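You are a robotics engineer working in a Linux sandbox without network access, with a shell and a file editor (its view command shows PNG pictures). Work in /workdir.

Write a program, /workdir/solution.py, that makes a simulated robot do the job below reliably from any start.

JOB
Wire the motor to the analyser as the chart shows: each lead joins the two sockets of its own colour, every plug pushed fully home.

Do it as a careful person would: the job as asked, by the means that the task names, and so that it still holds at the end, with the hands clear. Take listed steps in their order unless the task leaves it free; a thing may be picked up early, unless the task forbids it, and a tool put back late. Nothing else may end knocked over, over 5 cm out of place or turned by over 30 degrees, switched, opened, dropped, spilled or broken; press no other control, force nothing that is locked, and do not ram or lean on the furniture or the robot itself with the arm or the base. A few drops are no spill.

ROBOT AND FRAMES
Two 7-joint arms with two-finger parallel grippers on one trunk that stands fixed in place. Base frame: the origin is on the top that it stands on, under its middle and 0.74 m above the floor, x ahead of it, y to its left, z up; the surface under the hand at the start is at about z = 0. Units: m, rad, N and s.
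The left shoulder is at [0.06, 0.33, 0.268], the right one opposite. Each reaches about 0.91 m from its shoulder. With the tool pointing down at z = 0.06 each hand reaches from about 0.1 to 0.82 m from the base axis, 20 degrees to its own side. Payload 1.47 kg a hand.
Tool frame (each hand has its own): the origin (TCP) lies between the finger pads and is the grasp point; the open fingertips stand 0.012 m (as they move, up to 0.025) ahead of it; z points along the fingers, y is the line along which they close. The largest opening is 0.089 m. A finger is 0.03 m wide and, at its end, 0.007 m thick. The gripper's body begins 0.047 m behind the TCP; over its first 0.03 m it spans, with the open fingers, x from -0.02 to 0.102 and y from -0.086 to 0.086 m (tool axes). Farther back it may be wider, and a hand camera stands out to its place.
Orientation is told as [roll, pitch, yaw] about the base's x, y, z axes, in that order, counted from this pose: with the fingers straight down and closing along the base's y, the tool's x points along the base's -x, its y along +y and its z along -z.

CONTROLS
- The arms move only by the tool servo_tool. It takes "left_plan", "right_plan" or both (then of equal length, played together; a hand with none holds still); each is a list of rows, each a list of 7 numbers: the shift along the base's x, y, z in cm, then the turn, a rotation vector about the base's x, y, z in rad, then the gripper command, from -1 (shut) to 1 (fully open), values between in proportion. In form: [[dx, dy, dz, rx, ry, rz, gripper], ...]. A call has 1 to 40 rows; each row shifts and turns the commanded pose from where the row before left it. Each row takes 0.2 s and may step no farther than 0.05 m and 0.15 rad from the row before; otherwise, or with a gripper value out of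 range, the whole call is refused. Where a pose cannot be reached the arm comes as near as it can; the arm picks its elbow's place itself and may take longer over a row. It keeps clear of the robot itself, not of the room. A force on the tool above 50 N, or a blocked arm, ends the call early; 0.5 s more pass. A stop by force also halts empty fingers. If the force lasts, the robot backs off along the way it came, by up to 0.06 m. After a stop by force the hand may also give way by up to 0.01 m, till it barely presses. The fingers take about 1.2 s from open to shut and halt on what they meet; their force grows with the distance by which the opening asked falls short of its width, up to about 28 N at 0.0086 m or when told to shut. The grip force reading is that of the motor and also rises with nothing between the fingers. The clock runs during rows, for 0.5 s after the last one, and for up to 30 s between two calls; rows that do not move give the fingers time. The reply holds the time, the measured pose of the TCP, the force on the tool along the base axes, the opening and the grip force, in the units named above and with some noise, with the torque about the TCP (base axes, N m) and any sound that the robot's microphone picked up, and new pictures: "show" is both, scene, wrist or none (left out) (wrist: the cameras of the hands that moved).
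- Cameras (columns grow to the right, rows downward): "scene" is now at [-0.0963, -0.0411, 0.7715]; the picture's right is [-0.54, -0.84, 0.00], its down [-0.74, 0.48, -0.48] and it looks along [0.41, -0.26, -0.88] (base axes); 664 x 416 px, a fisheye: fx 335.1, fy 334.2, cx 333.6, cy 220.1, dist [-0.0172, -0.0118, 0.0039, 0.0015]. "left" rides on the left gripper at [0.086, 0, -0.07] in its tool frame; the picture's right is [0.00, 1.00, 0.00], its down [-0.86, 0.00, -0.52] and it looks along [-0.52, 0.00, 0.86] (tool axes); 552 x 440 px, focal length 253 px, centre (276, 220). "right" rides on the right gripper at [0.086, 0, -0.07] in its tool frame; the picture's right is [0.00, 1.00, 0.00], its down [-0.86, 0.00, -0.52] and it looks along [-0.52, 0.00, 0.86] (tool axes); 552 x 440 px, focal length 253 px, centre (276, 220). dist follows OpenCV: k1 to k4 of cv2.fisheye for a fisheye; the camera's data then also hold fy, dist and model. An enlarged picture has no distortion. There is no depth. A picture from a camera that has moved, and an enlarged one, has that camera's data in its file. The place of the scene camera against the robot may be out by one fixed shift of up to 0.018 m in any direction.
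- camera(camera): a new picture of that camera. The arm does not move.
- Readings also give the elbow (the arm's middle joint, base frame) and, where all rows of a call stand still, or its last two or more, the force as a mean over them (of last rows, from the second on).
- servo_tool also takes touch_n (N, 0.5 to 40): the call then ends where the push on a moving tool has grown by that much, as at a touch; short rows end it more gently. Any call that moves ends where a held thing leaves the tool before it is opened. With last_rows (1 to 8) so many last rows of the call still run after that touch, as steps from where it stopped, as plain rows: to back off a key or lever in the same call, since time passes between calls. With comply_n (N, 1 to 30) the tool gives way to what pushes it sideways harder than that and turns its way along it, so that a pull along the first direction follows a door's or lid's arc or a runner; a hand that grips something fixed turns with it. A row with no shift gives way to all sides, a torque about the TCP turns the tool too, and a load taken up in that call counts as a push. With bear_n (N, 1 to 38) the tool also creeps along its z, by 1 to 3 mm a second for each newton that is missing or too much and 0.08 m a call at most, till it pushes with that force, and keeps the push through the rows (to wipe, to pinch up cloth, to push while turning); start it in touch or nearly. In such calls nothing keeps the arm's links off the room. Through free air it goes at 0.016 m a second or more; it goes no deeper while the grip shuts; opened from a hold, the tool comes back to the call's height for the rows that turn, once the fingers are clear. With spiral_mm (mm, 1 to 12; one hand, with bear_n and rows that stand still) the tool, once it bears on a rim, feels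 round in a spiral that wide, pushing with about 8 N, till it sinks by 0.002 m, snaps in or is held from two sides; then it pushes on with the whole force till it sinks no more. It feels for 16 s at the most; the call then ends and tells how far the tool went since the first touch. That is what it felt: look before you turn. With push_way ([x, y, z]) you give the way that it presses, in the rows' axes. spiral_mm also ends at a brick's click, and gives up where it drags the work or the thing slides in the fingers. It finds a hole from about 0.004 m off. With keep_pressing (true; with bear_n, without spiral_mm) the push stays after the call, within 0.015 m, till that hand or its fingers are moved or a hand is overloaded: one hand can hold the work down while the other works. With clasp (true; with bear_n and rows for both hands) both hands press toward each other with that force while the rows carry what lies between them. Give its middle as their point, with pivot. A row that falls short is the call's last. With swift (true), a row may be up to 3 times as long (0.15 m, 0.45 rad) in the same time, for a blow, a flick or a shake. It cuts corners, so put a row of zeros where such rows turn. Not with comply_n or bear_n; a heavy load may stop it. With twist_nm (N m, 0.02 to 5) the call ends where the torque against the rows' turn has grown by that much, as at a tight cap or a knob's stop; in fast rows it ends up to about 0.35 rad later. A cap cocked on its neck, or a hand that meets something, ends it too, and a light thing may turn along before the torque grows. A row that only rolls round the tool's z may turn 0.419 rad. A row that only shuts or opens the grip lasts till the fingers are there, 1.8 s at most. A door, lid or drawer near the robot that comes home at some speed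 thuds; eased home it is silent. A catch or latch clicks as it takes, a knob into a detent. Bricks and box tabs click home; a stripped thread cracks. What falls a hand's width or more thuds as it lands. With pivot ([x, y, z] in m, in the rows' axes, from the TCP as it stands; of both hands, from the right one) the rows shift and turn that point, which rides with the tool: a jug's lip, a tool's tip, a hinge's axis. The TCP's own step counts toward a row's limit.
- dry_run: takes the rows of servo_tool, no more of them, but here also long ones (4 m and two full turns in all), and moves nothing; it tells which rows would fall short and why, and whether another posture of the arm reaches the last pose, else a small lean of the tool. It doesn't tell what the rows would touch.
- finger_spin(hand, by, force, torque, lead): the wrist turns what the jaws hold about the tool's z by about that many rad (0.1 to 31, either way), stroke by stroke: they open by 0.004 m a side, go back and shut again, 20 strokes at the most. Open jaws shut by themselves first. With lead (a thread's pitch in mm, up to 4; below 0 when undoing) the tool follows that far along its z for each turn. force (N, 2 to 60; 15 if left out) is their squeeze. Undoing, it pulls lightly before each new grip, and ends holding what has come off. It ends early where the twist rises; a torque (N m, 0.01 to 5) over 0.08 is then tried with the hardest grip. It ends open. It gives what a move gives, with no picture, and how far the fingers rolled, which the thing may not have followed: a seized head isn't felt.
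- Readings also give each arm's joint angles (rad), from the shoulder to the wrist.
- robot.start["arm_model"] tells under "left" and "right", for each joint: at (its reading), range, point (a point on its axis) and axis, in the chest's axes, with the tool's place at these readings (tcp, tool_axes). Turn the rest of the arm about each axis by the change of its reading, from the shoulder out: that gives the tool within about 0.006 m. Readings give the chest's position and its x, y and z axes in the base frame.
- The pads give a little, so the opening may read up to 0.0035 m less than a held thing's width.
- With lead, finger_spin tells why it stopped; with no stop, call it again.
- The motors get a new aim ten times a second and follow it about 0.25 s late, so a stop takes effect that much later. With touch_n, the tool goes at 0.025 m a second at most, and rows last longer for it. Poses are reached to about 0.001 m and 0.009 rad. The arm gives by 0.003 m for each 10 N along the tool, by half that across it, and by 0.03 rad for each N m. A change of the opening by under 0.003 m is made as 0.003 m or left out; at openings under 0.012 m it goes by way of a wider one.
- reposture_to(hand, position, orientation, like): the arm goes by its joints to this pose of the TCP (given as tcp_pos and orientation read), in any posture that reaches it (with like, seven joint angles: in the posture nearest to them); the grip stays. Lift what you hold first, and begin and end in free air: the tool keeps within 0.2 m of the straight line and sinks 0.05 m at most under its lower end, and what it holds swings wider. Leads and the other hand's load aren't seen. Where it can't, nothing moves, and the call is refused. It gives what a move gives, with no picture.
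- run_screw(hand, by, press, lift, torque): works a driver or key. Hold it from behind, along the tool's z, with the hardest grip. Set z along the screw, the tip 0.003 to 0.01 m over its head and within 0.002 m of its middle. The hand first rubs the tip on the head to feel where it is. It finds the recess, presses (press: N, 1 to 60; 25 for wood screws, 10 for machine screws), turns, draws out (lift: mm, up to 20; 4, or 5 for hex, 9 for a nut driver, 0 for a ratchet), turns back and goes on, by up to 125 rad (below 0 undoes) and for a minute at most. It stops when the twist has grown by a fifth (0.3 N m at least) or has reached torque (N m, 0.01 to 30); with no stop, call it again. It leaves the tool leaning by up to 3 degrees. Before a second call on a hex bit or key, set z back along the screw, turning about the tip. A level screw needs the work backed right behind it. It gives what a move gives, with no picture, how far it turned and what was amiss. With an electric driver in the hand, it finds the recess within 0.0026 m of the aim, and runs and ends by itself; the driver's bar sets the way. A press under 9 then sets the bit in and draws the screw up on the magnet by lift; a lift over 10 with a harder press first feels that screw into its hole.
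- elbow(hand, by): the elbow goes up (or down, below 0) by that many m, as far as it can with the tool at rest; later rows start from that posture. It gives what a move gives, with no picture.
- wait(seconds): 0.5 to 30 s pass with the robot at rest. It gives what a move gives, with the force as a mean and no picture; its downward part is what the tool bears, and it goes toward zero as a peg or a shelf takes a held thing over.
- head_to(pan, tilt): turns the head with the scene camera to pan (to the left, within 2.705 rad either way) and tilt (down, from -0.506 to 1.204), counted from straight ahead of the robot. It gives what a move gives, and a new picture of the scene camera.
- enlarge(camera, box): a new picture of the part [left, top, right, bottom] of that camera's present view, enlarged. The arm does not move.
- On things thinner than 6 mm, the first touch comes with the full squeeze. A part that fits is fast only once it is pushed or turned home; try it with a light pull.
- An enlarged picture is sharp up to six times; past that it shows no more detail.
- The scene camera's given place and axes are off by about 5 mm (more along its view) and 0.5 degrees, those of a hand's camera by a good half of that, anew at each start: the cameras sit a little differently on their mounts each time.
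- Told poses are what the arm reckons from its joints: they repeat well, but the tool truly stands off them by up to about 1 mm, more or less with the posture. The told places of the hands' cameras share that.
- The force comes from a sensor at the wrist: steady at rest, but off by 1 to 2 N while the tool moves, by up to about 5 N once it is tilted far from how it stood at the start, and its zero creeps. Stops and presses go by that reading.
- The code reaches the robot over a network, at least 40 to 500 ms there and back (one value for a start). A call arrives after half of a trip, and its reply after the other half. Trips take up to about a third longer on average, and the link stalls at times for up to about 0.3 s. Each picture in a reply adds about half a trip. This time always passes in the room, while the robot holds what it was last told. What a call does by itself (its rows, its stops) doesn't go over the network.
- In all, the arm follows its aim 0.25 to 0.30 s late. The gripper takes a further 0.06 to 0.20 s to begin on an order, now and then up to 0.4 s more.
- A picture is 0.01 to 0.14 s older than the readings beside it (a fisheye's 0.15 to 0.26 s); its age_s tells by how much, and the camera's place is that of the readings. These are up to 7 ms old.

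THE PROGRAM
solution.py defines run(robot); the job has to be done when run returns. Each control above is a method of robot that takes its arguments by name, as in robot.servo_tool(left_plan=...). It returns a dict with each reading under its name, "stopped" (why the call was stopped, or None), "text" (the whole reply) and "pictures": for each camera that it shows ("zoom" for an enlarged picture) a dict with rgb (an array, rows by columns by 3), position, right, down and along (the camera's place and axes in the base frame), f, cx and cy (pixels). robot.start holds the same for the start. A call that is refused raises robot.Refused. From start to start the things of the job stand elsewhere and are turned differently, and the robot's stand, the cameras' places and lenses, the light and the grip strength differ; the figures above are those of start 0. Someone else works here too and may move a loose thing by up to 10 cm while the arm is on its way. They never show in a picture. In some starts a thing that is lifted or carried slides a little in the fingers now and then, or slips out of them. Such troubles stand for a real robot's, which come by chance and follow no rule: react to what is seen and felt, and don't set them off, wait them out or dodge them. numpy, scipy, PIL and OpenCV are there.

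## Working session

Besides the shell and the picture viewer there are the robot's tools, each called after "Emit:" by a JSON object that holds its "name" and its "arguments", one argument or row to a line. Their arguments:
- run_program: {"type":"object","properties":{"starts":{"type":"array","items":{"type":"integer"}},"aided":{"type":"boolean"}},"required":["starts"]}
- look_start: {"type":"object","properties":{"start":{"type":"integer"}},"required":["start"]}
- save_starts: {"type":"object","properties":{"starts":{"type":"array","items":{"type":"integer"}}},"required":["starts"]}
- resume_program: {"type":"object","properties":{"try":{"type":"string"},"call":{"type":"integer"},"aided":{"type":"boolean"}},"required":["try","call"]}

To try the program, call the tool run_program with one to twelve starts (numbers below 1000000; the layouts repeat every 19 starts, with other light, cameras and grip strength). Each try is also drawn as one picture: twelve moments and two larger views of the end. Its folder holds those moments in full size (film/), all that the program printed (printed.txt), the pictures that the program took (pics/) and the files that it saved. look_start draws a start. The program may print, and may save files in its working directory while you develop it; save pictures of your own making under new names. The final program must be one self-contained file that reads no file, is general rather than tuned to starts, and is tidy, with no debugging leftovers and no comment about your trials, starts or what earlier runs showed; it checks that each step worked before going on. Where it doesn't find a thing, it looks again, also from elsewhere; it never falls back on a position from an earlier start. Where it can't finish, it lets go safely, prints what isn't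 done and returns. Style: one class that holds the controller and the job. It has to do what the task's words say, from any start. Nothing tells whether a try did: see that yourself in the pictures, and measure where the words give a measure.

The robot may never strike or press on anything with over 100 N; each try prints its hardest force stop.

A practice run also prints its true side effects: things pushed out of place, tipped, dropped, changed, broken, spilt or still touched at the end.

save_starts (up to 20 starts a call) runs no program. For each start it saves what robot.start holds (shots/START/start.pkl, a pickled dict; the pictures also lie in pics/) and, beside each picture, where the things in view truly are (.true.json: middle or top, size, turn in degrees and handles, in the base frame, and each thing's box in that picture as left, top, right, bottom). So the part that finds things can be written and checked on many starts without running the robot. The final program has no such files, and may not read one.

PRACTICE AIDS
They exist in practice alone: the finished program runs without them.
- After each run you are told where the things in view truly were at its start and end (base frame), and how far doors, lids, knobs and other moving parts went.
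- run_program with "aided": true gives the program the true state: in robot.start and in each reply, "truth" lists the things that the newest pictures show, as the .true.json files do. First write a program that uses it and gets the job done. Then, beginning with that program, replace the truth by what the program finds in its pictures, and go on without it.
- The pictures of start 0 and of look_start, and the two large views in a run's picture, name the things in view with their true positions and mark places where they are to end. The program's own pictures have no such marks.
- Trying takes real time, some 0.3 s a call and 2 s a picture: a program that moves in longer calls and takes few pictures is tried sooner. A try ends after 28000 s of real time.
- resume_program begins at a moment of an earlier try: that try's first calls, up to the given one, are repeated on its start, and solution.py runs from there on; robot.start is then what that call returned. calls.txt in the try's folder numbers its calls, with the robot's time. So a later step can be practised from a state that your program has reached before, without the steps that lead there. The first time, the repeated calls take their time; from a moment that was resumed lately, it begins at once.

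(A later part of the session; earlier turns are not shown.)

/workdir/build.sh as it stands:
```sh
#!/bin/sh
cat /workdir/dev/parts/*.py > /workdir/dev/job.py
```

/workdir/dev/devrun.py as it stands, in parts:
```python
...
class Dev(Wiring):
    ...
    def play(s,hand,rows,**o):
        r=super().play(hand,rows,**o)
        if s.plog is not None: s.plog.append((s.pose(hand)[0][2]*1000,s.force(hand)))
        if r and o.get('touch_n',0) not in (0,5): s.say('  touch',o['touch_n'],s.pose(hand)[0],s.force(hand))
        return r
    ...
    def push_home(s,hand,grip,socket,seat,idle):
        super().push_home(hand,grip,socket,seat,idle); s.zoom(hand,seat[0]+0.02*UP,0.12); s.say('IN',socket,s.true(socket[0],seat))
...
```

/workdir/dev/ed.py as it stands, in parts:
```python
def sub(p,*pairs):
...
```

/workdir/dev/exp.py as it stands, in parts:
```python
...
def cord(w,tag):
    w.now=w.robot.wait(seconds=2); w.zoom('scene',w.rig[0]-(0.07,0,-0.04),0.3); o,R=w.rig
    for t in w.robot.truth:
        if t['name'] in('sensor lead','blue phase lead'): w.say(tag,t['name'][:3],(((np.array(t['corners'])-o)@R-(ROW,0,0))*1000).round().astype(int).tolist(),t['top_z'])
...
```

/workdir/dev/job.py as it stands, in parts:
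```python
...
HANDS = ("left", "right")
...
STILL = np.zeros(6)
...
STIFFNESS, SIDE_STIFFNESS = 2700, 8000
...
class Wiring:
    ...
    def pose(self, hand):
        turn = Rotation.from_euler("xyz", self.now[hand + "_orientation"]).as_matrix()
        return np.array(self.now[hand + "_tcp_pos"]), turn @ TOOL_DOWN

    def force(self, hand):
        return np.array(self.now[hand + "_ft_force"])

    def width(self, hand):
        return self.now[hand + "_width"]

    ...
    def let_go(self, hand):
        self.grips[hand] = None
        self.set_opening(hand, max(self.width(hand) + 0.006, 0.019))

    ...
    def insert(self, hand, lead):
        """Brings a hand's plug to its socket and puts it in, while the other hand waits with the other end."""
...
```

```bash
cd /workdir; cat dev/parts/00_head.py dev/parts/05_things.py dev/parts/20_class.py dev/parts/30_arm.py
```

```text
"""Wires the motor to the analyser: every lead into the two sockets of its colour."""
from itertools import islice, permutations, product
from types import SimpleNamespace

import cv2
import numpy as np
from scipy.spatial.transform import Rotation

HANDS = ("left", "right")
UP = np.array([0.0, 0.0, 1.0])
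STILL = np.zeros(6)

# How hard the arm holds the tool against a push from below and from the side (N/m).
STIFFNESS, SIDE_STIFFNESS = 2700, 8000

# The arm at zero angles, from its shoulder.
MIRROR = {"left": -1.0, "right": 1.0}
ELBOW = np.array([0.0525, 0.0, 0.293])
WRIST = np.array([-0.025, 0.0, 0.6355])
TCP = np.array([-0.101, 0.0, 0.8823])
JOINT_POINTS = np.array([[0, 0, 0], [0, 0, 0], [0, 0, 0], ELBOW, WRIST, WRIST, TCP])
TOOL_AT_ZERO = np.diag([-1.0, -1.0, 1.0])
TOOL_DOWN = np.diag([-1.0, 1.0, -1.0])
SHOULDER_SWING = 1.65
PARKED = np.array([0.5, -0.2, -0.45, 1.7, -0.1, 1.65, -1.5])

# Balls that fill the links (link, x, y, z, radius) and the gripper's body (tool x, y, z, radius).
LINK_BALLS = np.array([
    [0, 0, 0, -0.245, 0.065], [0, 0, 0, -0.19, 0.052], [0, 0, 0, -0.14, 0.052],
    [1, 0, 0, -0.08, 0.054], [1, 0, 0, 0, 0.056], [1, 0, 0.05, 0, 0.052],
    [2, 0, 0.09, 0, 0.055], [2, 0, 0.09, 0.06, 0.052], [2, 0, 0.085, 0.125, 0.055],
    [2, 0, 0.01, 0.135, 0.054], [2, 0, 0, 0.19, 0.05],
    [3, 0.015, 0, 0.24, 0.052], [3, 0.0525, 0, 0.293, 0.054],
    [4, 0.0525, -0.075, 0.293, 0.052], [4, 0.015, -0.075, 0.345, 0.05],
    [4, -0.025, -0.07, 0.395, 0.052], [4, -0.025, -0.01, 0.41, 0.048],
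    [5, -0.025, 0, 0.47, 0.044], [5, -0.025, -0.01, 0.52, 0.046],
    [5, -0.025, -0.045, 0.575, 0.04], [5, -0.025, -0.055, 0.6355, 0.044],
    [6, -0.025, 0, 0.6355, 0.046], [6, -0.101, 0, 0.62, 0.046],
    [6, -0.09, 0, 0.665, 0.048], [6, -0.101, 0, 0.71, 0.043]])
HAND_BALLS = np.array([
    [0, 0.018, -0.135, 0.039], [0, -0.018, -0.135, 0.039], [0, 0.022, -0.1, 0.036], [0, -0.022, -0.1, 0.036],
    [0, 0.024, -0.068, 0.033], [0, -0.024, -0.068, 0.033], [0, 0.05, -0.165, 0.012], [0, -0.05, -0.165, 0.012],
    [-0.046, 0, -0.095, 0.018], [-0.046, 0, -0.11, 0.018], [0.093, 0, -0.082, 0.021], [0.06, 0, -0.105, 0.014],
    [0, 0.055, -0.045, 0.014], [0, -0.055, -0.045, 0.014], [0, 0.03, -0.028, 0.016], [0, -0.03, -0.028, 0.016]])
BULK = np.vstack([HAND_BALLS, [0, 0, -0.18, 0.055], [0, 0, -0.26, 0.065]])
BALL_LINK = np.r_[LINK_BALLS[:, 0].astype(int), np.full(len(HAND_BALLS), 7)]
BALL_RADIUS = np.r_[LINK_BALLS[:, 4], HAND_BALLS[:, 3]]
BALL_MARGIN = np.where(BALL_LINK < 7, 0.02, 0.006)
SELF_PAIRS = np.nonzero((BALL_LINK[:, None] <= 2) & (BALL_LINK[None, :] >= 5))

# The gripper: the middles of the pads' round tip corners, and balls that fill a finger (y from its pad).
FULL_WIDTH = 0.0888
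PAD_CORNERS = np.array([[-0.011, 0.0, 0.021], [0.011, 0.0, 0.021]])
FINGER_BALLS = np.array([[x, 0.0045, z, 0.0045] for x in (-0.011, 0, 0.011) for z in (0.021, 0.012, 0.002, -0.01)]
                        + [[0, 0.008, z, 0.009] for z in (0.003, -0.008)])
CAMERA_PLACE = np.array([0.086, 0.0, -0.07])

# The camera post between the arms, and the height below which cords may arch.
POST_BOXES = [((-0.05, -0.05, 0), (0.045, 0.05, 0.05)), ((-0.1, -0.035, 0.05), (0.068, 0.035, 0.115)),
              ((-0.16, -0.035, 0.1), (0.02, 0.035, 0.9))]
CORD_HEIGHT = 0.16

# The rig, from the middle of its foot: x away from the row of sockets, y toward the motor.
FACE = 0.044
ROW = -0.037
ROUND_SOCKETS = {"motor": (0.125, 0.095, 0.065), "analyser": (-0.064, -0.094, -0.124)}
FLAT_SOCKETS = {"motor": 0.0325, "analyser": -0.032}
RIG_BOXES = [((-0.072, -0.155, 0), (0.072, 0.155, 0.008)), ((-0.063, -0.146, 0), (0.06, 0.146, FACE)),
             ((0.005, 0.05, 0), (0.06, 0.15, 0.053))]

# The chart: half its width, the length of its board, and how far that leans back.
CHART_HALF, CHART_LENGTH, CHART_LEAN = 0.21, 0.283, 0.36

# Hue of each paint in degrees: where it starts, is sure, stops being sure and ends.
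HUES = {"blue": (190, 203, 240, 255), "yellow": (37, 43, 64, 74), "orange": (4, 10, 33, 39),
        "warm": (-15, -5, 64, 74), "gold": (15, 28, 62, 80), "green": (85, 105, 170, 185)}
SHADED = {"black": "black", "blue": "blue", "yellow": "warm", "orange": "warm"}
PHASES = ("blue", "yellow", "orange")

LEADS = ("black", "yellow", "blue", "orange")
PIN = {"black": 0.009, "blue": 0.014, "yellow": 0.014, "orange": 0.014}

# A plug in its socket: body and boot.
STANDING_BOXES = [((-0.0065, -0.0075, 0), (0.0065, 0.0075, 0.024)), ((-0.004, -0.004, 0), (0.004, 0.004, 0.036))]

# Each hand serves the block on its own side.
BLOCK = {"left": "motor", "right": "analyser"}
OTHER = {"left": "right", "right": "left"}
SIDE = {"left": 1.0, "right": -1.0}

# Places round the rig, in its axes, at which a lost plug is looked for.
HIDING_PLACES = np.array([(-0.1, 0.1, 0), (-0.1, -0.1, 0), (0.05, 0.2, 0), (0.05, -0.2, 0), (0.08, 0, 0),
                          (-0.15, 0.3, 0), (-0.15, -0.3, 0)])

# How far edges are looked for, step by step, from a rough and from a good guess.
ROUGH = (0.008, 0.006, 0.005, 0.004, 0.003, 0.002, 0.0012)
NEAR = (0.004, 0.003, 0.002, 0.0012, 0.0008)

# The grip for putting a plug in: the angle between fingers and pin, and the TCP in the plug's axes.
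SLANT = 0.61
GRIP_PLACE = np.array([0.011, 0.0, -0.031])

# Where the free plug of a lifted lead is to hang, and the room that it and its cord take.
CATCH_PLACE = np.array([0.25, 0.0, 0.26])
HANGING_BOX = (-0.01, -0.01, -0.02), (0.01, 0.01, 0.22)
TIPPING_PLACE = np.array([0.3, 0.25, 0.52])

# A hand's swing is the direction of its camera's side, from straight ahead toward its own side. These are the range
# in which it catches with ease, and the pairs of the holder's turn and the catcher's swing that are tried first.
CATCH_SWINGS = (0.9, 1.5)
FIRST_SWINGS = ((0, 1.4), (-0.6, 1.0), (0.3, 1.7))

# Heights of the TCP: at the end of a lift, when crossing the row of sockets, and when waiting behind it.
LIFTED, CROSSING, WAITING = 0.42, 0.27, 0.18

# The distance between two hands on one lead at which the cord is slack and the hands are clear of each other.
SPAN = 0.22

# The distance between a lead's plugs at which its cord is lifted off the rig but not yet taut.
STRETCH = 0.27

# The TCP's way, in the rig's axes, for laying a lead out beside the rig.
LAYING = ((0.1, 0.28, 0.5), (ROW, 0.21, WAITING), (ROW, 0.21, 0.04))

# Cords can reach the camera post from a row of sockets that is nearer than this.
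CRAMPED = 0.2

# The TCP's place before the row, its height and the fingers' lean, for pinching a loop and curling it down.
TUCKING = ((0.02, 0.22, 0.6), (0.062, 0.13, 0.7), (0.068, 0.085, 0.7), (0.035, 0.115, 0.4), (0.038, 0.09, 0), (0.03, 0.2, 0))

# How far across the row from where a hole is seen the pin is tried, one after the other.
DITHER = (0, 0.0013, -0.0013, 0.0026, -0.0026, 0.0039, -0.0039, 0.0006, -0.0006)

# The pin's ways over a socket, in the rig's axes, that sweep a cord off it.
RAKES = [np.array([(0.012, -0.005), (0, 0.006), (-0.03, 0.006)]) * signs for signs in ((1, 1), (-1, -1), (1, -1), (-1, 1))]

# A plug counts as home while the gap under it measures no more than this.
HOME = {"black": 0.002, "blue": 0.0015, "yellow": 0.0015, "orange": 0.0015}

AMPLE = 0.006

# With so many setbacks a lead is not taken up again; one that is in the hands is given a few more.
MOST_SETBACKS, MOST_IN_HAND = 12, 16

class Wiring:
    def __init__(self, robot):
        self.robot = robot
        self.troubles = (RuntimeError, ValueError, cv2.error, robot.Refused)
        self.now = robot.start
        model = robot.start["arm_model"]
        self.shoulder = {h: np.add(robot.start["chest position"], model[h]["point"][0]) for h in HANDS}
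        self.limits = {h: np.array(model[h]["range"]) for h in HANDS}
        for limits in self.limits.values():
            limits[1] = limits[1].clip(-SHOULDER_SWING, SHOULDER_SWING)
        self.opening = {h: FULL_WIDTH for h in HANDS}
        self.snapped, self.rebound = False, 0.0
        self.random = np.random.default_rng(0)
        self.grips = dict.fromkeys(HANDS)
        self.dangling = []
        self.mount_error = {camera: np.zeros(6) for camera in (*HANDS, "scene")}
        self.last_view = {camera: self.as_view(camera, robot.start["pictures"][camera]) for camera in HANDS}
        self.room = [box(low, high) for low, high in POST_BOXES]
        self.rig = None
        self.sockets = {}
        self.plugged = {}
        self.loose = {}
        self.setbacks = dict.fromkeys(LEADS, 0)
        self.tried = []
        self.visits = []

    def open_sockets(self, lead):
        return [(lead, block) for block in ROUND_SOCKETS if (lead, block) not in self.plugged]

    def undone(self, lead):
        """A lead's sockets that are open, or whose plug stands too high."""
        return [(lead, block) for block in ROUND_SOCKETS if self.plugged.get((lead, block), 1) > HOME[lead]]

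    def is_cramped(self):
        return self.rig is not None and np.linalg.norm(self.rig[0] + ROW * self.rig[1][:, 0]) < CRAMPED

    def socket_pose(self, name, rig=None):
        origin, axes = rig or self.rig
        return origin + axes @ (ROW, self.sockets[name], FACE), axes

    # ------------------------------------------------------------------ arm model

    def frames(self, hand, q):
        q = np.asarray(q, float)
        R = np.broadcast_to(np.eye(3), q.shape[:-1] + (3, 3))
        t = np.broadcast_to(self.shoulder[hand], q.shape[:-1] + (3,))
        Rs, ts = [R], [t]
        for i, point in enumerate(JOINT_POINTS):
            after = R @ (about(1, q[..., i]) if i % 2 else about(2, MIRROR[hand] * q[..., i]))
            t = t + (R - after) @ point
            R = after
            Rs.append(R)
            ts.append(t)
        return np.stack(Rs, -3), np.stack(ts, -2)

    def forward(self, hand, q):
        R, t = self.frames(hand, q)
        return R[..., 7, :, :] @ TCP + t[..., 7, :], R[..., 7, :, :] @ TOOL_AT_ZERO

    def balls(self, hand, q):
        R, t = self.frames(hand, q)
        local = np.vstack([LINK_BALLS[:, 1:4] * [1, MIRROR[hand], 1], TCP + HAND_BALLS[:, :3] @ TOOL_AT_ZERO])
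        return apply(R[..., BALL_LINK, :, :], local) + t[..., BALL_LINK, :]

    def postures(self, hand, p, R, step=0.06):
        """All sets of joint angles that reach a pose, sampled along the last joint."""
        s = MIRROR[hand]
        low, high = self.limits[hand].T
        q7 = np.tile(np.arange(low[6], high[6], step), 4)
        branch, flip = np.repeat([[1, -1, 1, -1], [1, 1, -1, -1]], len(q7) // 4, axis=1)
        R6 = R @ TOOL_AT_ZERO @ about(2, -s * q7)
        reach = p + R6 @ (WRIST - TCP) - self.shoulder[hand]
        fore = WRIST - ELBOW
        a, b = np.linalg.norm(ELBOW), np.linalg.norm(fore)
        with np.errstate(invalid="ignore", divide="ignore"):
            q4 = np.arccos(((reach ** 2).sum(1) - a * a - b * b) / (2 * a * b))
            q4 += np.arctan2(ELBOW[0], ELBOW[2]) - np.arctan2(fore[0], fore[2])
            R4 = about(1, q4)
            u0, u = unit(ELBOW + R4 @ fore), unit(reach)
            cos = (R4[:, :, 2] * u0).sum(1)
            n0 = unit(R4[:, :, 2] - cos[:, None] * u0)
            along = (R6[:, :, 1] * u).sum(1)
            across = unit(R6[:, :, 1] - along[:, None] * u)
            c = -cos * along / np.sqrt((1 - cos ** 2) * (1 - along ** 2))
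            n = c[:, None] * across + (branch * np.sqrt(1 - c * c))[:, None] * np.cross(u, across)
        R3 = np.stack([u, n, np.cross(u, n)], -1) @ np.stack([u0, n0, np.cross(u0, n0)], -2)
        rest = np.swapaxes(R3 @ R4, 1, 2) @ R6
        q = np.column_stack([
            s * np.arctan2(flip * R3[:, 1, 2], flip * R3[:, 0, 2]), flip * np.arccos(np.clip(R3[:, 2, 2], -1, 1)),
            s * np.arctan2(flip * R3[:, 2, 1], -flip * R3[:, 2, 0]), q4,
            s * np.arctan2(-rest[:, 0, 1], rest[:, 1, 1]), np.arctan2(-rest[:, 2, 0], rest[:, 2, 2]), q7])
        return q[((q > low) & (q < high)).all(1)]

    def jacobian(self, hand, q):
        """The tool's pose in postures q, and how each joint shifts and turns it."""
        Rs, ts = self.frames(hand, q)
        tcp = Rs[..., 7, :, :] @ TCP + ts[..., 7, :]
        axes = np.stack([Rs[..., i, :, 1] if i % 2 else MIRROR[hand] * Rs[..., i, :, 2] for i in range(7)], -2)
        points = apply(Rs[..., :7, :, :], JOINT_POINTS) + ts[..., :7, :]
        return tcp, Rs[..., 7, :, :] @ TOOL_AT_ZERO, np.concatenate([np.cross(axes, tcp[..., None, :] - points), axes], -1)

    def follow(self, hand, q, p, R):
        """The least joint motion from the postures q to a near pose, as the robot's servo makes it."""
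        for _ in range(2):
            tcp, axes, Jt = self.jacobian(hand, q)
            D = R @ np.swapaxes(axes, -1, -2)
            turn = (D - np.swapaxes(D, -1, -2))[..., [2, 0, 1], [1, 2, 0]] / 2
            miss = np.concatenate([p - tcp, turn], -1)[..., None]
            q = q + (Jt @ np.linalg.solve(np.swapaxes(Jt, -1, -2) @ Jt + 1e-5 * np.eye(6), miss))[..., 0]
        return q

    def play_left(self, hand, q):
        """How far postures are from the joints' ends, on the scale of a clearance."""
        low, high = self.limits[hand].T
        return 0.15 * (np.minimum(q - low, high - q).min(-1) - 0.04)

    def deftness(self, hand, q):
        """How far postures are from those in which the tool cannot move every way, on the scale of a clearance."""
        Jt = self.jacobian(hand, q)[2] * (1, 1, 1, 0.2, 0.2, 0.2)
        weakest = np.sqrt(np.abs(np.linalg.eigvalsh(np.swapaxes(Jt, -1, -2) @ Jt)[..., 0]))
        return np.minimum(0.4 * (weakest - 0.035), self.play_left(hand, q) - 0.006)

    def standing_plugs(self):
        return [box(*corners, *self.socket_pose(socket)) for socket in self.plugged for corners in STANDING_BOXES]

    def obstacles(self):
        rig = [box(low, high, *self.rig) for low, high in RIG_BOXES] if self.rig else []
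        return self.room + rig + self.standing_plugs()

    def clearance(self, hand, q, floor=0.0, alone=False):
        """Room to spare in postures q (m): to the world, the other arm and the arm itself."""
        balls = self.balls(hand, q)
        moving = BALL_LINK >= 2
        centres, reach = balls[..., moving, :], (BALL_RADIUS + BALL_MARGIN)[moving]
        others = self.balls(OTHER[hand], self.joints(OTHER[hand]))
        apart = (centres ** 2).sum(-1)[..., None] - 2 * centres @ others.T + (others ** 2).sum(-1)
        gap = np.minimum(box_gap(centres, self.obstacles()), (np.sqrt(apart) - BALL_RADIUS - 0.02).min(-1) + alone)
        gap = np.minimum(gap, centres[..., 2] - floor * (BALL_LINK[moving] >= 5))
        i, j = SELF_PAIRS
        own = np.linalg.norm(balls[..., i, :] - balls[..., j, :], axis=-1) - BALL_RADIUS[i] - BALL_RADIUS[j] - 0.01
        return np.minimum((gap - reach).min(-1), own.min(-1))

    def trace(self, hand, q, poses, leeway=0.0, alone=False):
        """Plays a way of the tool from the postures q. Gives the postures at its end and the least room on it.

        Poses out of reach count as a lack of room, and so do, less the leeway, joints that near their ends or race.
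        """
        q = np.array(q, float, ndmin=2)
        least = self.clearance(hand, q, alone=alone)
        for p, R in steps(poses, 0.035, 0.2):
            live = np.flatnonzero(least > -0.03)
            if not len(live):
                break
            after = self.follow(hand, q[live], p, R)
            ease = np.minimum(0.2 * (0.55 - np.abs(after - q[live]).max(-1)), self.play_left(hand, after))
            reach = 0.1 - 50 * np.linalg.norm(self.forward(hand, after)[0] - p, axis=-1)
            least[live] = np.min([least[live], ease + leeway, reach, self.clearance(hand, after, alone=alone)], 0)
            q[live] = after
        return q, least

    def free_air(self, hand, q):
        """Clearance of a hand that has to stay above the cords and away from a hanging lead."""
        p, R = self.forward(hand, q)
        tips = p + 0.005 * R[..., 2]
        fingers = np.minimum(box_gap(tips, self.obstacles()) - 0.045, tips[..., 2] - 0.02 - CORD_HEIGHT)
        parts = np.concatenate([self.balls(hand, q), tips[..., None, :]], -2)
        cord = (box_gap(parts, self.dangling) - np.r_[BALL_RADIUS, 0.055]).min(-1)
        return np.min([self.clearance(hand, q, CORD_HEIGHT - 0.02), fingers, cord, self.play_left(hand, q)], 0)

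    def route(self, hand, start, goal):
        """Postures to pass on a free way by the joints, or None."""
        t = np.linspace(0, 1, 16)[:, None, None]
        need = min(0.005, *(self.free_air(hand, np.array([start, goal])) - 0.004))

        def linked(a, b):
            return self.free_air(hand, a + t * (b - a)).min(0) >= need

        if linked(np.array([start, goal]), (start + goal) / 2).all():
            return [goal]
        for spread in (0.1, 0.25, 0.5, 0.5, 0.9, 0.9):
            share = self.random.uniform(0, 1, (80, 7))
            vias = (1 - share) * (start + goal) / 2 + share * PARKED + self.random.normal(0, spread, (80, 7))
            vias = vias[self.free_air(hand, vias) > 0.015]
            ways = np.array([(start, a, b, goal) for a, b in product(vias[linked(start, vias)], vias[linked(goal, vias)])])
            if len(ways):
                legs = np.abs(np.diff(ways, axis=1)).max(-1)
                ways = ways[np.argsort(legs.sum(1) + 10 * (legs[:, 1] > 0))[:80]]
                for _, first, last, _ in ways[linked(ways[:, 1], ways[:, 2])]:
                    return [first] * (first != last).any().item() + [last, goal]
        return None

    # ------------------------------------------------------------------ moving

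    def joints(self, hand):
        return np.array(self.now[hand + "_joint angles"])

    def pose(self, hand):
        turn = Rotation.from_euler("xyz", self.now[hand + "_orientation"]).as_matrix()
        return np.array(self.now[hand + "_tcp_pos"]), turn @ TOOL_DOWN

    def force(self, hand):
        return np.array(self.now[hand + "_ft_force"])

    def width(self, hand):
        return self.now[hand + "_width"]

    def play(self, hand, rows, **options):
        """Runs rows of shift (m) and turn. Returns why they were stopped, if they were."""
        grip = float(np.clip(2 * self.opening[hand] / FULL_WIDTH - 1, -1, 1))
        rows = [[float(x) for x in (*np.multiply(row[:3], 100), *row[3:], grip)] for row in rows]
        self.now = self.robot.servo_tool(**{hand + "_plan": rows}, **options)
        self.snapped |= "snap" in self.now["text"]
        return self.now["stopped"]

    def is_free(self, hand, *poses):
        """Whether the tool can go through the poses from where it is."""
        room = self.trace(hand, self.joints(hand), [self.pose(hand), *poses], leeway=0.06)[1][0]
        return room >= min(-0.008, self.clearance(hand, self.joints(hand)) - 0.002)

    def swing_elbow(self, hand, *poses):
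        """Swings the arm, with the tool at rest, to the posture that leaves most room on a way."""
        here, drift = self.pose(hand), np.array([[1.0], [-1.0]])
        chain = [np.tile(self.joints(hand), (2, 1))]
        for _ in range(16):
            idle = np.linalg.svd(self.jacobian(hand, chain[-1])[2])[0][..., -1]
            drift = idle * np.sign((idle * drift).sum(-1, keepdims=True))
            chain.append(self.follow(hand, chain[-1] + 0.12 * drift, *here))
        chain = np.array(chain)
        passed = np.minimum.accumulate(np.minimum(self.clearance(hand, chain), self.play_left(hand, chain)))
        rooms = self.trace(hand, chain.reshape(-1, 7), [here, *poses])[1].reshape(-1, 2)
        worth = np.minimum(rooms, 0.012) - 0.0003 * np.arange(len(chain))[:, None] - 10 * (passed < np.minimum(passed[0], 0))
        far, way = np.unravel_index(worth.argmax(), worth.shape)
        for q in chain[far:0:-3, way][::-1]:
            self.reposture(hand, q)

    def glide(self, hand, *poses, pace=0.03, touch=None):
        """Moves the tool through the poses while its way is free. Tells whether it met something, when it feels.

        The arm picks its elbow's place itself, so a long way is checked anew stretch by stretch.
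        """
        way = steps([self.pose(hand), *poses], pace, min(0.14, 8 * pace))
        stretch = min(40, round(0.12 / pace))
        last = self.pose(hand)
        for first in range(0, len(way), stretch):
            rest = way[first:] if first else poses
            if not self.is_free(hand, *rest):
                self.swing_elbow(hand, *rest)
                if not self.is_free(hand, *rest):
                    raise RuntimeError("the arm's way is not free")
            part = way[first:first + stretch]
            rows = [np.r_[p1 - p0, turn_between(R0, R1)] for (p0, R0), (p1, R1) in zip([last, *part], part)]
            stopped = self.play(hand, rows, **({"touch_n": touch} if touch else {}))
            if stopped and touch and "as much as was asked" in stopped:
                return True
            if stopped:
                raise RuntimeError(stopped)
            last = part[-1]
            if np.linalg.norm(self.pose(hand)[0] - last[0]) > 0.015:
                raise RuntimeError("the arm fell short")
        return False

    def shift(self, hand, by, **options):
        p, R = self.pose(hand)
        return self.glide(hand, (p + by, R), **options)

    def set_opening(self, hand, width):
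        self.opening[hand] = width
        self.play(hand, [STILL] * 2)

    def reposture(self, hand, q, halvings=2):
        """Goes straight to a posture by the joints; in shorter legs if that is refused."""
        p, R = self.forward(hand, q)
        angles = Rotation.from_matrix(R @ TOOL_DOWN).as_euler("xyz")
        try:
            self.now = self.robot.reposture_to(hand=hand, position=p.tolist(), orientation=angles.tolist(), like=q.tolist())
        except self.robot.Refused:
            if not halvings:
                raise
            self.reposture(hand, (self.joints(hand) + q) / 2, halvings - 1)
            self.reposture(hand, q, halvings - 1)
        if self.now["stopped"]:
            raise RuntimeError(self.now["stopped"])

    def travel(self, hand, goal):
        """Takes a hand to a posture through free air."""
        way = self.route(hand, self.joints(hand), goal)
        if way is None:
            raise RuntimeError("no free way for the arm")
        for end in way:
            start = self.joints(hand)
            t = np.linspace(0, 1, 13)[:, None]
            tips = self.forward(hand, start + t * (end - start))[0]
            bow = np.linalg.norm(tips - tips[0] - t * (tips[-1] - tips[0]), axis=1).max()
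            sag = min(tips[0, 2], tips[-1, 2]) - tips[:, 2].min()
            parts = int(np.ceil(np.sqrt(max(bow / 0.15, sag / 0.035, 1e-6))))
            for q in np.linspace(start, end, parts + 1)[1:]:
                self.reposture(hand, q)

    def park(self, hand):
        if np.abs(self.joints(hand) - PARKED)[:6].max() > 0.1:
            self.travel(hand, np.r_[PARKED[:6], np.clip(self.joints(hand)[6], -2.6, 2.6)])

    def easiest(self, hand, postures, spare, least=0.0):
        """The number of the best posture that has room and a free way to it: roomy first, then near. Or None."""
        away = np.abs(postures - self.joints(hand))
        worth = np.minimum(3 * spare, 0.03) - 0.004 * away[:, :6].max(1) - 0.001 * away.sum(1)
        left = spare > least
        for _ in range(3):
            if left.any():
                best = np.where(left, worth, -np.inf).argmax()
                if self.route(hand, self.joints(hand), postures[best]):
                    return best
                left &= np.abs(postures - postures[best]).max(1) > 0.6
        return None

    def go_to(self, hand, p, R):
        postures = self.postures(hand, p, R)
        best = self.easiest(hand, postures, self.free_air(hand, postures) / 3)
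        return best is not None and self.attempt(self.travel, hand, postures[best])
```

```bash
cd /workdir; cat depth.py; python3 depth.py | tail -60; cat dev/devrun.py; cat dev/stub.py
```

```text
import sys,re; sys.path.insert(0,'/workdir/dev')
from data import *
rows=[]
for d in sorted(glob.glob('runs/06[04]*')):
    L=open(d+'/log.txt').read().split('\n'); s=pickle.load(open(sorted(glob.glob(d+'/s*.pkl'))[-1],'rb'))[0]; o,R=s['rig']
    for i,l in enumerate(L):
        a=l.split()
        if len(a)>3 and a[2]=='IN':
            n=int(a[0][1:]); sock=tuple(re.findall(r"'(\w+)'",l)[:2]); pr=[x for x in L[:i] if ' press ' in x][-1]
            v=pickle.load(open(d+'/v%04d.pkl'%n,'rb')); p=o+R@(ROW,s['sockets'][sock],0.055)
            T=[t for t in v['truth'] if 'plug' in t['name'] and np.linalg.norm(p-t['centre'])<0.008]
            if T: rows.append((sock[0]=='black',T[0]['centre'][2]+sum(T[0]['foot_top_z']),T[0]['centre'][2],T[0]['foot_top_z'],d[5:8]+d[14:],n,' '.join(pr.split()[3:5]+pr.split()[-4:])))
rows.sort()
import collections; print(collections.Counter((r[0],r[2],*r[3]) for r in rows))
for k in (0,1):
    Rr=[r for r in rows if r[0]==k]
    for r in Rr[::len(Rr)//(16 if not k else 8)]+Rr[-4:]: print(*r[2:])
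Counter({(False, 0.055, 0.031, 0.079): 70, (False, 0.054, 0.03, 0.078): 35, (True, 0.057, 0.035, 0.079): 19, (False, 0.055, 0.03, 0.079): 16, (False, 0.054, 0.03, 0.079): 14, (True, 0.057, 0.036, 0.079): 11, (True, 0.058, 0.036, 0.079): 7, (True, 0.057, 0.035, 0.078): 6, (False, 0.055, 0.031, 0.08): 5, (True, 0.058, 0.036, 0.08): 5, (False, 0.056, 0.031, 0.08): 4, (False, 0.056, 0.032, 0.08): 2})
0.054 [0.03, 0.078] 060102 363 18 True -1.0:-1,-0,13 -3.5:1,-1,8 -4.6:1,2,8 -4.5:1,-1,0
0.054 [0.03, 0.078] 060113 825 18 True -0.1:-1,1,13 -0.5:-2,-0,14 -4.2:-0,1,8 -4.2:3,0,-1
0.054 [0.03, 0.078] 06095 902 18 True -0.5:-2,2,14 -1.0:-2,2,17 -4.7:0,0,11 -4.7:2,-3,-0
0.054 [0.03, 0.078] 064125 787 18 True -1.1:-1,1,13 -3.7:-0,-0,8 -5.2:-0,-0,8 -5.1:2,-2,0
0.054 [0.03, 0.079] 060106 923 18 True -0.6:-1,-2,14 -0.9:-2,-0,16 -4.6:-1,1,8 -4.5:1,3,0
0.054 [0.03, 0.079] 064125 578 18 True -1.0:-2,0,15 -3.0:1,-1,9 -4.3:0,1,8 -4.3:0,-1,0
0.055 [0.03, 0.079] 064116 780 18 True 0.0:-1,1,12 -0.1:-2,0,15 -3.9:-1,-1,9 -3.8:1,-2,0
0.055 [0.03, 0.079] 064163 146 18 True -0.5:-2,0,12 -0.8:-1,-0,14 -4.7:-0,1,8 -4.6:1,3,0
0.055 [0.031, 0.079] 060105 660 18 True -0.1:-2,0,12 -0.5:-2,-2,14 -3.7:0,1,8 -3.7:1,3,0
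0.055 [0.031, 0.079] 060111 373 18 True 0.0:-1,0,12 -0.4:-1,-2,14 -3.6:-0,0,8 -3.6:2,3,-0
0.055 [0.031, 0.079] 060117 394 18 True -0.1:-0,-2,12 -0.4:-1,-1,14 -3.6:0,0,8 -3.6:2,2,-1
0.055 [0.031, 0.079] 06095 264 13 True -1.4:-0,-0,12 -1.5:-1,-1,13 -5.0:0,1,8 -5.0:2,3,-0
0.055 [0.031, 0.079] 064121 566 18 True -0.3:-1,-2,13 -0.6:-1,-1,14 -4.0:0,1,8 -3.9:1,2,-0
0.055 [0.031, 0.079] 064128 390 18 True -0.2:-1,-2,12 -0.4:-1,-0,14 -3.8:-1,1,8 -3.9:2,3,0
0.055 [0.031, 0.079] 064140 420 18 True -0.2:-2,-2,12 -0.4:-1,-1,14 -3.6:-0,-0,8 -3.5:2,2,-1
0.055 [0.031, 0.08] 060102 731 18 True -0.7:-2,1,13 -0.8:-1,0,13 -3.6:1,1,8 -3.5:2,-2,-0
0.056 [0.032, 0.08] 064140 893 13 True -0.9:-1,0,11 -1.8:-2,-0,13 -4.3:-1,1,7 -4.2:1,2,-0
0.056 [0.031, 0.08] 064144 221 13 True -1.2:-1,1,12 -1.6:-1,1,13 -4.3:-0,0,8 -4.2:2,-2,-0
0.056 [0.031, 0.08] 064160 385 18 True -0.2:0,0,12 -0.7:-0,0,13 -3.2:1,1,8 -3.1:3,0,0
0.056 [0.032, 0.08] 064140 893 13 True -0.9:-1,0,11 -1.8:-2,-0,13 -4.3:-1,1,7 -4.2:1,2,-0
0.056 [0.032, 0.08] 064144 824 13 True -1.0:-1,1,11 -1.4:-1,1,12 -4.4:-0,0,8 -4.3:1,-2,0
0.057 [0.035, 0.078] 060105 453 18 True -0.5:-1,-2,14 -0.6:-1,0,14 -4.4:-0,1,10 -4.4:3,1,-3
0.057 [0.035, 0.079] 060101 148 18 True -0.5:-0,-2,13 -1.2:-0,-1,15 -4.9:0,1,8 -4.9:0,1,1
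0.057 [0.035, 0.079] 060110 604 18 True -0.7:-0,2,14 -0.9:-0,2,14 -4.7:1,-0,8 -4.7:2,-2,0
0.057 [0.035, 0.079] 064122 176 18 True -0.5:-1,-0,12 -1.1:-0,-1,15 -4.7:-1,1,8 -4.6:0,4,-0
0.057 [0.035, 0.079] 064163 400 18 True -0.4:-1,2,12 -0.8:-1,1,15 -4.3:-0,-1,8 -4.2:1,-3,-0
0.057 [0.036, 0.079] 064125 423 18 True -0.1:0,1,12 -0.4:-1,2,16 -3.1:-0,0,9 -3.0:2,-3,0
0.058 [0.036, 0.079] 060102 219 18 True 0.0:-0,-2,10 -0.1:-1,-1,13 -3.2:1,0,8 -3.2:2,4,-3
0.058 [0.036, 0.079] 064136 147 18 True 0.0:-0,-1,9 -0.1:0,-1,14 -3.2:0,0,8 -3.2:0,3,0
0.058 [0.036, 0.08] 064128 238 18 True -0.2:-0,3,14 -0.6:-1,2,16 -3.3:-1,0,12 -3.2:2,-4,-3
0.058 [0.036, 0.08] 064140 208 30 True -0.3:-2,-2,12 -0.3:-2,-2,14 -3.7:-1,-1,8 -3.6:-0,2,0
0.058 [0.036, 0.08] 064141 216 18 True -0.1:-0,0,12 -0.3:-1,1,14 -3.3:0,-1,8 -3.3:2,-3,-1
0.058 [0.036, 0.08] 064160 226 18 True -0.2:0,2,10 -1.2:-1,1,14 -3.7:-0,-0,8 -3.6:1,-3,-0
"Wraps the job with logging; never part of the final program."
import sys,pickle,time,os,glob,traceback,json
import job
from job import *
np.set_printoptions(precision=4,suppress=True,linewidth=200)
LOG=[]
def print(*a,**k):
    import builtins
    if not LOG: LOG.append(open('log.txt','w'))
    builtins.print(*a,file=LOG[0],flush=True)
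job.print=lambda *a:None
class Proxy:
    def __init__(s,r,n=0): s.r=r; s.n=n; s.start=r.start; s.Refused=r.Refused; s.truth=None; s.last=r.start
    def __getattr__(s,k):
        f=getattr(s.r,k)
        def g(**a):
            try: o=f(**a)
            except s.Refused as e:
                print('   #%d refused %s %s'%(s.n,k,e),{k:(np.round(v,3).tolist() if k!='hand' else v) for k,v in a.items() if 'plan' not in k},[s.last[h+'_joint angles'] for h in HANDS]); raise
            s.n+=1
            if k=='reposture_to' and np.abs(np.subtract(o[a['hand']+'_joint angles'],a['like'])).max()>0.2: print('   #%d STRAYED'%s.n,np.round(a['like'],2),o[a['hand']+'_joint angles'])
            if 'left_joint angles' in o:
                s.last=o; open('joints.txt','a').write('%d %s %s\n'%(s.n,k,json.dumps([o[h+x] for h in HANDS for x in ('_joint angles','_tcp_pos','_ft_force','_width')])))
            if o.get('truth'): s.truth=o['truth']
            if o.get('stopped') and 'as much as' not in o['stopped']: print('   #%d stop: %s'%(s.n,o['stopped'][:110]))
            h=[l for l in o['text'].split('\n') if 'heard' in l]
            if h: print('   #%d %s'%(s.n,h))
            return o
        return g
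def ps(pose):
    p,R=pose; return '[%.4f %.4f %.4f] h%.0f t%.1f r%.0f'%(*p,np.degrees(heading(R[:,2])),np.degrees(-np.arcsin(R[2,2])),np.degrees(heading(plug_axes(R[:,2]).T@R[:,0])))
def hs(h): return '[%.1f %.1f %.1f] b%.1f'%(*(h[0]@h[1]*1000),np.degrees(np.arctan2(h[1][0,2],h[1][2,2])))
class Dev(Wiring):
    def say(s,*a): print('#%d t%.0f'%(s.robot.n,s.now['t']),*a,flush=True)
    def true(s,lead,pose):
        T=[t for t in (s.robot.truth or []) if 'plug' in t['name'] and t['name'].startswith(lead.replace('black','sensor'))]
        if not T: return ''
        c=pose[0]-pose[1][:,2]*(0.0125 if lead=='black' else 0.01); t=min(T,key=lambda t:np.linalg.norm(c-t['centre']))
        return '| err %s true yaw%.0f tilt%.0f'%(((c-t['centre'])*1000).round(1),t['yaw']+90,90-t['tilt'])
    def as_view(s,camera,picture):
        v=super().as_view(camera,picture); v['n']=getattr(s.robot,'n',0)
        pickle.dump(dict({k:x for k,x in v.items() if k not in('image','rgb')},truth=s.robot.truth),open('v%04d.pkl'%v['n'],'wb')); return v
    def dump(s,tag):
        st={k:v for k,v in s.__dict__.items() if k not in('robot','now','last_view','troubles','shs')}
        st['loose']={k:[(p,dict(v,image=None,rgb=None)) for p,v in L] for k,L in s.loose.items()}
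        st['last_view']={k:dict(v,image=np.zeros(v['image'].shape,np.uint8),rgb=None) for k,v in s.last_view.items()}
        pickle.dump((st,{k:v for k,v in s.now.items() if k!='pictures'}),open('s%04d.pkl'%s.robot.n,'wb')); s.say('==',tag)
    def calibrate(s,h): r=super().calibrate(h); s.say('cal',h,s.mount_error[h],s.rig[0],np.round(SH[-1],2)); return r
    def rake(s,h,way): super().rake(h,way); s.say('RAKED'); s.zoom(h,s.pose(h)[0]-0.04*UP,0.15)
    def attempt(s,step,*a):
        def f(*a):
            try: step(*a)
            except s.troubles as e:
                s.say('FAIL',type(e).__name__[:3],e,[f.name+':%d'%f.lineno for f in traceback.extract_tb(e.__traceback__) if 'job.py' in f.filename]); s.see('scene'); raise
        return super().attempt(f,*a)
    def take_stock(s,*a):
        s.now=s.robot.wait(seconds=0.5); s.dump('')
        t=time.process_time(); r=super().take_stock(*a); s.say('stock',' '.join('%s%d%s'%(k[:3],len(v),'c'*bool(len(v)==2 and s.is_covered(k))) for k,v in s.loose.items()),'%.1fs'%(time.process_time()-t))
        if s.plugged:
            for y in (0.08,-0.08): s.zoom('scene',s.rig[0]+s.rig[1]@(ROW,y,FACE+0.02),0.15)
        if s.robot.n>=LIMIT[0] or len(s.plugged)>=LIMIT[1]: raise KeyboardInterrupt
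    def advance(s,lead):
        if sum(s.setbacks.values())>LIMIT[2]: raise KeyboardInterrupt
        s.now=s.robot.wait(seconds=0.5); s.dump(lead); s.see('scene'); super().advance(lead)
    def pick_up(s,lead): super().pick_up(lead); s.say('PICKED',lead,np.round(s.tried[-1][1],2),[(h,g.width) for h,g in s.grips.items() if g])
    def catch(s,holder,lead):
        super().catch(holder,lead); h=OTHER[holder]; g=s.grips[h]; s.zoom(h,s.pose(h)[0]-0.02*UP,0.12); s.say('CAUGHT',h,'w%.4f'%g.width,hs(g.held),s.true(lead,joined(s.pose(h),g.held)))
    def tip_out(s,hand): super().tip_out(hand); s.say('TIPPED',hand,s.pose(hand)[1][:,2]); s.see('scene')
    def turning(s,h,a,b,**k):
        if sys._getframe(1).f_code.co_name=='present': s.say('turning %.2f -> %.2f'%(a,b))
        return super().turning(h,a,b,**k)
    def close_in(s,hand,lead,plug,tool):
        r=super().close_in(hand,lead,plug,tool); P=joined(s.pose(hand),r); s.say('close',((P[0]-plug[0])*1000).round(1),np.round(SH[-1],2),'flat%.2f'%np.linalg.norm(turn_between(tool[1],s.pose(hand)[1])),s.true(lead,P)); return r
    def swing_elbow(s,h,*a): q=s.joints(h); super().swing_elbow(h,*a); s.say('SWUNG',h,q.round(2),s.joints(h).round(2))
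    def tuck(s,hand): super().tuck(hand); s.say('TUCKED',hand); s.see(hand)
    def put_down(s,lead): super().put_down(lead); s.say('PUT DOWN'); s.see('scene')
    def hand_over(s,hand): super().hand_over(hand); s.say('HANDED',hand)
    def unplug(s,hand,lead): super().unplug(hand,lead); s.say('UNPLUGGED',hand)
    def hanging_plug(s,hand,lead,swing):
        r=super().hanging_plug(hand,lead,swing)
        if r is None: s.say('hanging NONE',np.round(max(s.shs,key=sum,default=[]),2)); return
        s.say('hanging',((r[0]-CATCH_PLACE)*1000).round(),'tilt%.0f'%np.degrees(np.arccos(-r[1][2,2])),'to%.0f'%np.degrees(heading(r[1][:,2])),'x%.0f'%(np.degrees(heading(r[1][:,0]))%180),np.round(max(s.shs,key=sum),2),s.true(lead,r)); return r
    shs=[]
    def guesses(s,*a): s.shs=[]; return super().guesses(*a)
    def measure(s,*a,**k): r=super().measure(*a,**k); s.sh=np.round(r[1],2); s.shs=s.shs+[r[1]]; return r
    def spot(s,views,lead,*a): r=super().spot(views,lead,*a); s.say('spot',r and ps(r),s.sh,r and s.true(lead,r)); return r
    def glide(s,hand,*poses,**o):
        try: return super().glide(hand,*poses,**o)
        except RuntimeError as e:
            if 'not free' in str(e):
                import data; s.say('  blocked',data.whyway(s,hand,s.joints(hand),[s.pose(hand),*poses]),s.joints(hand).round(2))
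            raise
    def look_at_socket(s,hand,grip,socket,rig,**a):
        r=super().look_at_socket(hand,grip,socket,rig,**a); P=joined(s.pose(hand),grip.held); tip=P[0]+PIN[socket[0]]*P[1][:,2]
        hole=s.socket_pose(socket,r[0])[0]; way=hole+r[1]*(tip-hole)[2]/r[1][2]-tip
        s.say('look',hs(grip.held),s.true(socket[0],P)[1:],'z%.1f'%((tip[2]-FACE)*1000),'way',(way@r[0][1]*1000)[:2].round(1),'blind',((s.socket_pose(socket)[0]-tip)@r[0][1]*1000)[:2].round(1),np.round(SH[-3]+SH[-2]+SH[-1],2)); return r
    def press(s,hand,idle,most):
        s.plog=[]; r=super().press(hand,idle,most); z0=s.plog[0][0]
        if most>6: s.say('  press',most,s.snapped,'z0 %.1f'%z0,' '.join('%.1f:%.0f,%.0f,%.0f'%(z-z0,*(f-idle)) for z,f in s.plog)); s.plog=None; return r
    def peck(s,hand,place,depth):
        r=super().peck(hand,place,depth); s.say('peck',((s.pose(hand)[0]-place[0])*1000).round(1)); return r
    plog=None
    def play(s,hand,rows,**o):
        r=super().play(hand,rows,**o)
        if s.plog is not None: s.plog.append((s.pose(hand)[0][2]*1000,s.force(hand)))
        if r and o.get('touch_n',0) not in (0,5): s.say('  touch',o['touch_n'],s.pose(hand)[0],s.force(hand))
        return r
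    def gap_under(s,view,rig,socket):
        r=super().gap_under(view,rig,socket); s.gl.append('%s %s(%.2f)'%(socket[0][:3],r if r is None else '%.1f'%(r*1000),SH[-1][0])); return r
    def inspect(s,hand): s.gl=[]; super().inspect(hand); s.say('GAPS',hand,*s.gl)
    def push_home(s,hand,grip,socket,seat,idle):
        super().push_home(hand,grip,socket,seat,idle); s.zoom(hand,seat[0]+0.02*UP,0.12); s.say('IN',socket,s.true(socket[0],seat))
SH=[]
_fit=job.fit
def fit2(*a,**k): r=_fit(*a,**k); SH.append([float(x) for x in r[1]]); del SH[:-3]; return r
job.fit=fit2
LIMIT=[10**6,9,6]
def go(robot,resume=None,plugs=9,setbacks=5,lead=None):
    LIMIT[1:]=plugs,setbacks
    try:
        if resume:
            w=load(robot,*resume); w.now=robot.start; w.setbacks=dict.fromkeys(LEADS,0); w.survey=lambda:None
            w.dump=lambda tag,d=w.dump:(w.__dict__.pop('survey',0),w.__dict__.pop('dump',0),d(tag))
            if lead: w.wire(lead); w.survey=lambda:None; w.dump=lambda tag,d=w.dump:(w.__dict__.pop('survey',0),w.__dict__.pop('dump',0),d(tag))
        else: w=Dev(Proxy(robot))
        w.run()
    except KeyboardInterrupt:
        pass
    w.say('end',len(w.plugged),w.setbacks); w.see('scene')
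def load(robot,run,n):
    f=max(f for f in glob.glob('/workdir/runs/%s*/s*.pkl'%run) if int(f[-8:-4])<=n)
    st,now=pickle.load(open(f,'rb'))
    w=Dev.__new__(Dev); w.__dict__.update(st); w.robot=Proxy(robot,n); w.now=robot.start; w.troubles=(RuntimeError,ValueError,cv2.error,robot.Refused)
    w.__dict__.setdefault('visits',[])
    for g in w.grips.values():
        if g: g.__dict__.setdefault('catches',0)
    if isinstance(w.plugged,list): w.plugged=dict.fromkeys(w.plugged,0.0)
    for h in HANDS:
        if w.width(h)<0.018: w.opening[h]=0.0
    return w
def side_cam(w,hand,target,dirs,dist=0.42):
    for d in dirs:
        a=unit(d); r=unit(np.cross(a,UP)); c,s=np.cos(0.5435),np.sin(0.5435)
        R=np.column_stack([r,np.cross(a,r),a])@np.array([[0,1,0],[-c,0,-s],[-s,0,c]])
        if w.go_to(hand,target-dist*a-R@CAMERA_PLACE,R): return True
LEAD=[None]
def which(robot):
    "finds the run and call that a resumed robot stands at"
    q=np.r_[robot.start['left_joint angles'],robot.start['right_joint angles']]; best=[]
    for f in sorted(glob.glob('/workdir/runs/*/log.txt'))[-40:]:
        for l in open(f):
            a=l.split()
            if len(a)>2 and a[2]=='==' and abs(float(a[1][1:])-robot.start['t'])<3:
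                now=pickle.load(open(f[:-7]+'s%04d.pkl'%int(a[0][1:]),'rb'))[1]
                best.append((np.abs(q-np.r_[now['left_joint angles'],now['right_joint angles']]).max()+0.01*abs(now['t']-robot.start['t']),f.split('/')[-2],int(a[0][1:]),(a[3:] or [None])[0]))
    _,run,n,LEAD[0]=min(best,key=lambda b:b[0]); print('resuming',run,n); return run,n
import sys; sys.path.insert(0,'/workdir/dev'); import devrun
def run(robot):
    if robot.start['t']>5: devrun.go(robot,resume=devrun.which(robot),lead=devrun.LEAD[0],setbacks=8,plugs=0)
    else: devrun.go(robot,setbacks=14)
```

```bash
cd /workdir; cat dev/ed.py; python3 - <<'E'
import sys; sys.path.insert(0,'dev')
from ed import sub
sub('60_handle',(('    def press(self, hand, idle, most):','    def push_home('),'''    def bear_down(self, hand, idle, most, strokes):
        """Pushes down in small strokes, giving way sideways, till the push reaches `most` or a plug snaps in."""
        snapped = self.snapped
        for _ in range(strokes):
            load = self.force(hand) - idle
            if self.snapped != snapped or load[2] > most:
                break
            self.play(hand, [np.r_[np.clip(load[:2] / SIDE_STIFFNESS, -0.0005, 0.0005), -0.0012, 0, 0, 0], STILL, STILL])

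    def press(self, hand, idle, most):
        """Pushes up to a force, and a plug that snaps in on to its stop. Notes how far it springs back when eased."""
        if not self.snapped:
            self.bear_down(hand, idle, most, 20)
        if self.snapped:
            self.bear_down(hand, idle, FIRM_PUSH, 7)
        lowest = self.pose(hand)[0][2]
        self.play(hand, [np.r_[0, 0, max(self.force(hand)[2] - idle[2], 0) / STIFFNESS, 0, 0, 0], STILL, STILL])
        self.rebound = self.pose(hand)[0][2] - lowest

'''))
sub('05_things',('# A plug counts as home while','''# The push that brings a plug to its stop once it has snapped in (N).
FIRM_PUSH = 18

# A plug counts as home while'''))
sub('58_lead',('''            hand = min(HANDS, key=lambda hand: self.pose(hand)[0][2])
        self.let_go(hand)
''','''            hand = min(HANDS, key=lambda hand: self.pose(hand)[0][2])
        hand = next((hand for hand in HANDS if self.width(hand) < 0.008), hand)
        self.let_go(hand)
'''),('''        if self.width(hand) < 0.003:
            raise''','''        if self.width(hand) < EMPTY:
            raise'''))
sub('70_job',('self.width(hand) < 0.003:','self.width(hand) < EMPTY:'))
sub('05_things',('# The push that brings','''# Fingers that have shut to less than this hold not even a cord.
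EMPTY = 0.0015

# The push that brings'''))
E
./build.sh; grep -n "springs back" -r runs/06*/log.txt runs/05[7-9]*/log.txt | cut -c1-140; grep -n "==" runs/064*144*/log.txt | head -20
```

```text
def sub(p,*pairs):
    p='/workdir/dev/parts/'+p.replace('.py','')+'.py' if not p.startswith('dev') else '/workdir/'+p
    s=open(p).read()
    for a,b in pairs:
        if isinstance(a,tuple):
            i=s.index(a[0]); j=s.index(a[1],i) if a[1] else len(s); s=s[:i]+b+s[j:]
        else:
            assert s.count(a)==1,(p,a,s.count(a)); s=s.replace(a,b)
    open(p,'w').write(s)
runs/058_start80/log.txt:122:#724 t1492 FAIL Run the blue plug springs back from its socket ['advance:1803', 'insert:1705', 'push_home:1676'
runs/058_start80/log.txt:134:#790 t1623 FAIL Run the blue plug springs back from its socket ['advance:1803', 'insert:1705', 'push_home:1676'
runs/058_start80/log.txt:165:#979 t1945 FAIL Run the blue plug springs back from its socket ['advance:1803', 'insert:1705', 'push_home:1676'
runs/058_start80/log.txt:178:#1059 t2096 FAIL Run the blue plug springs back from its socket ['advance:1803', 'insert:1705', 'push_home:1676
3:#20 t29 == 
5:#23 t32 == blue
8:#34 t59 == blue
12:#59 t112 == blue
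14:#74 t144 == blue
18:#96 t180 == blue
28:#171 t302 == blue
39:#235 t411 == 
41:#240 t414 == black
44:#251 t438 == black
52:#304 t550 == black
54:#319 t581 == black
58:#342 t624 == black
68:#413 t743 == black
80:#484 t884 == 
82:#489 t887 == yellow
86:#500 t915 == yellow
90:#525 t968 == yellow
92:#540 t999 == yellow
96:#562 t1034 == yellow
```

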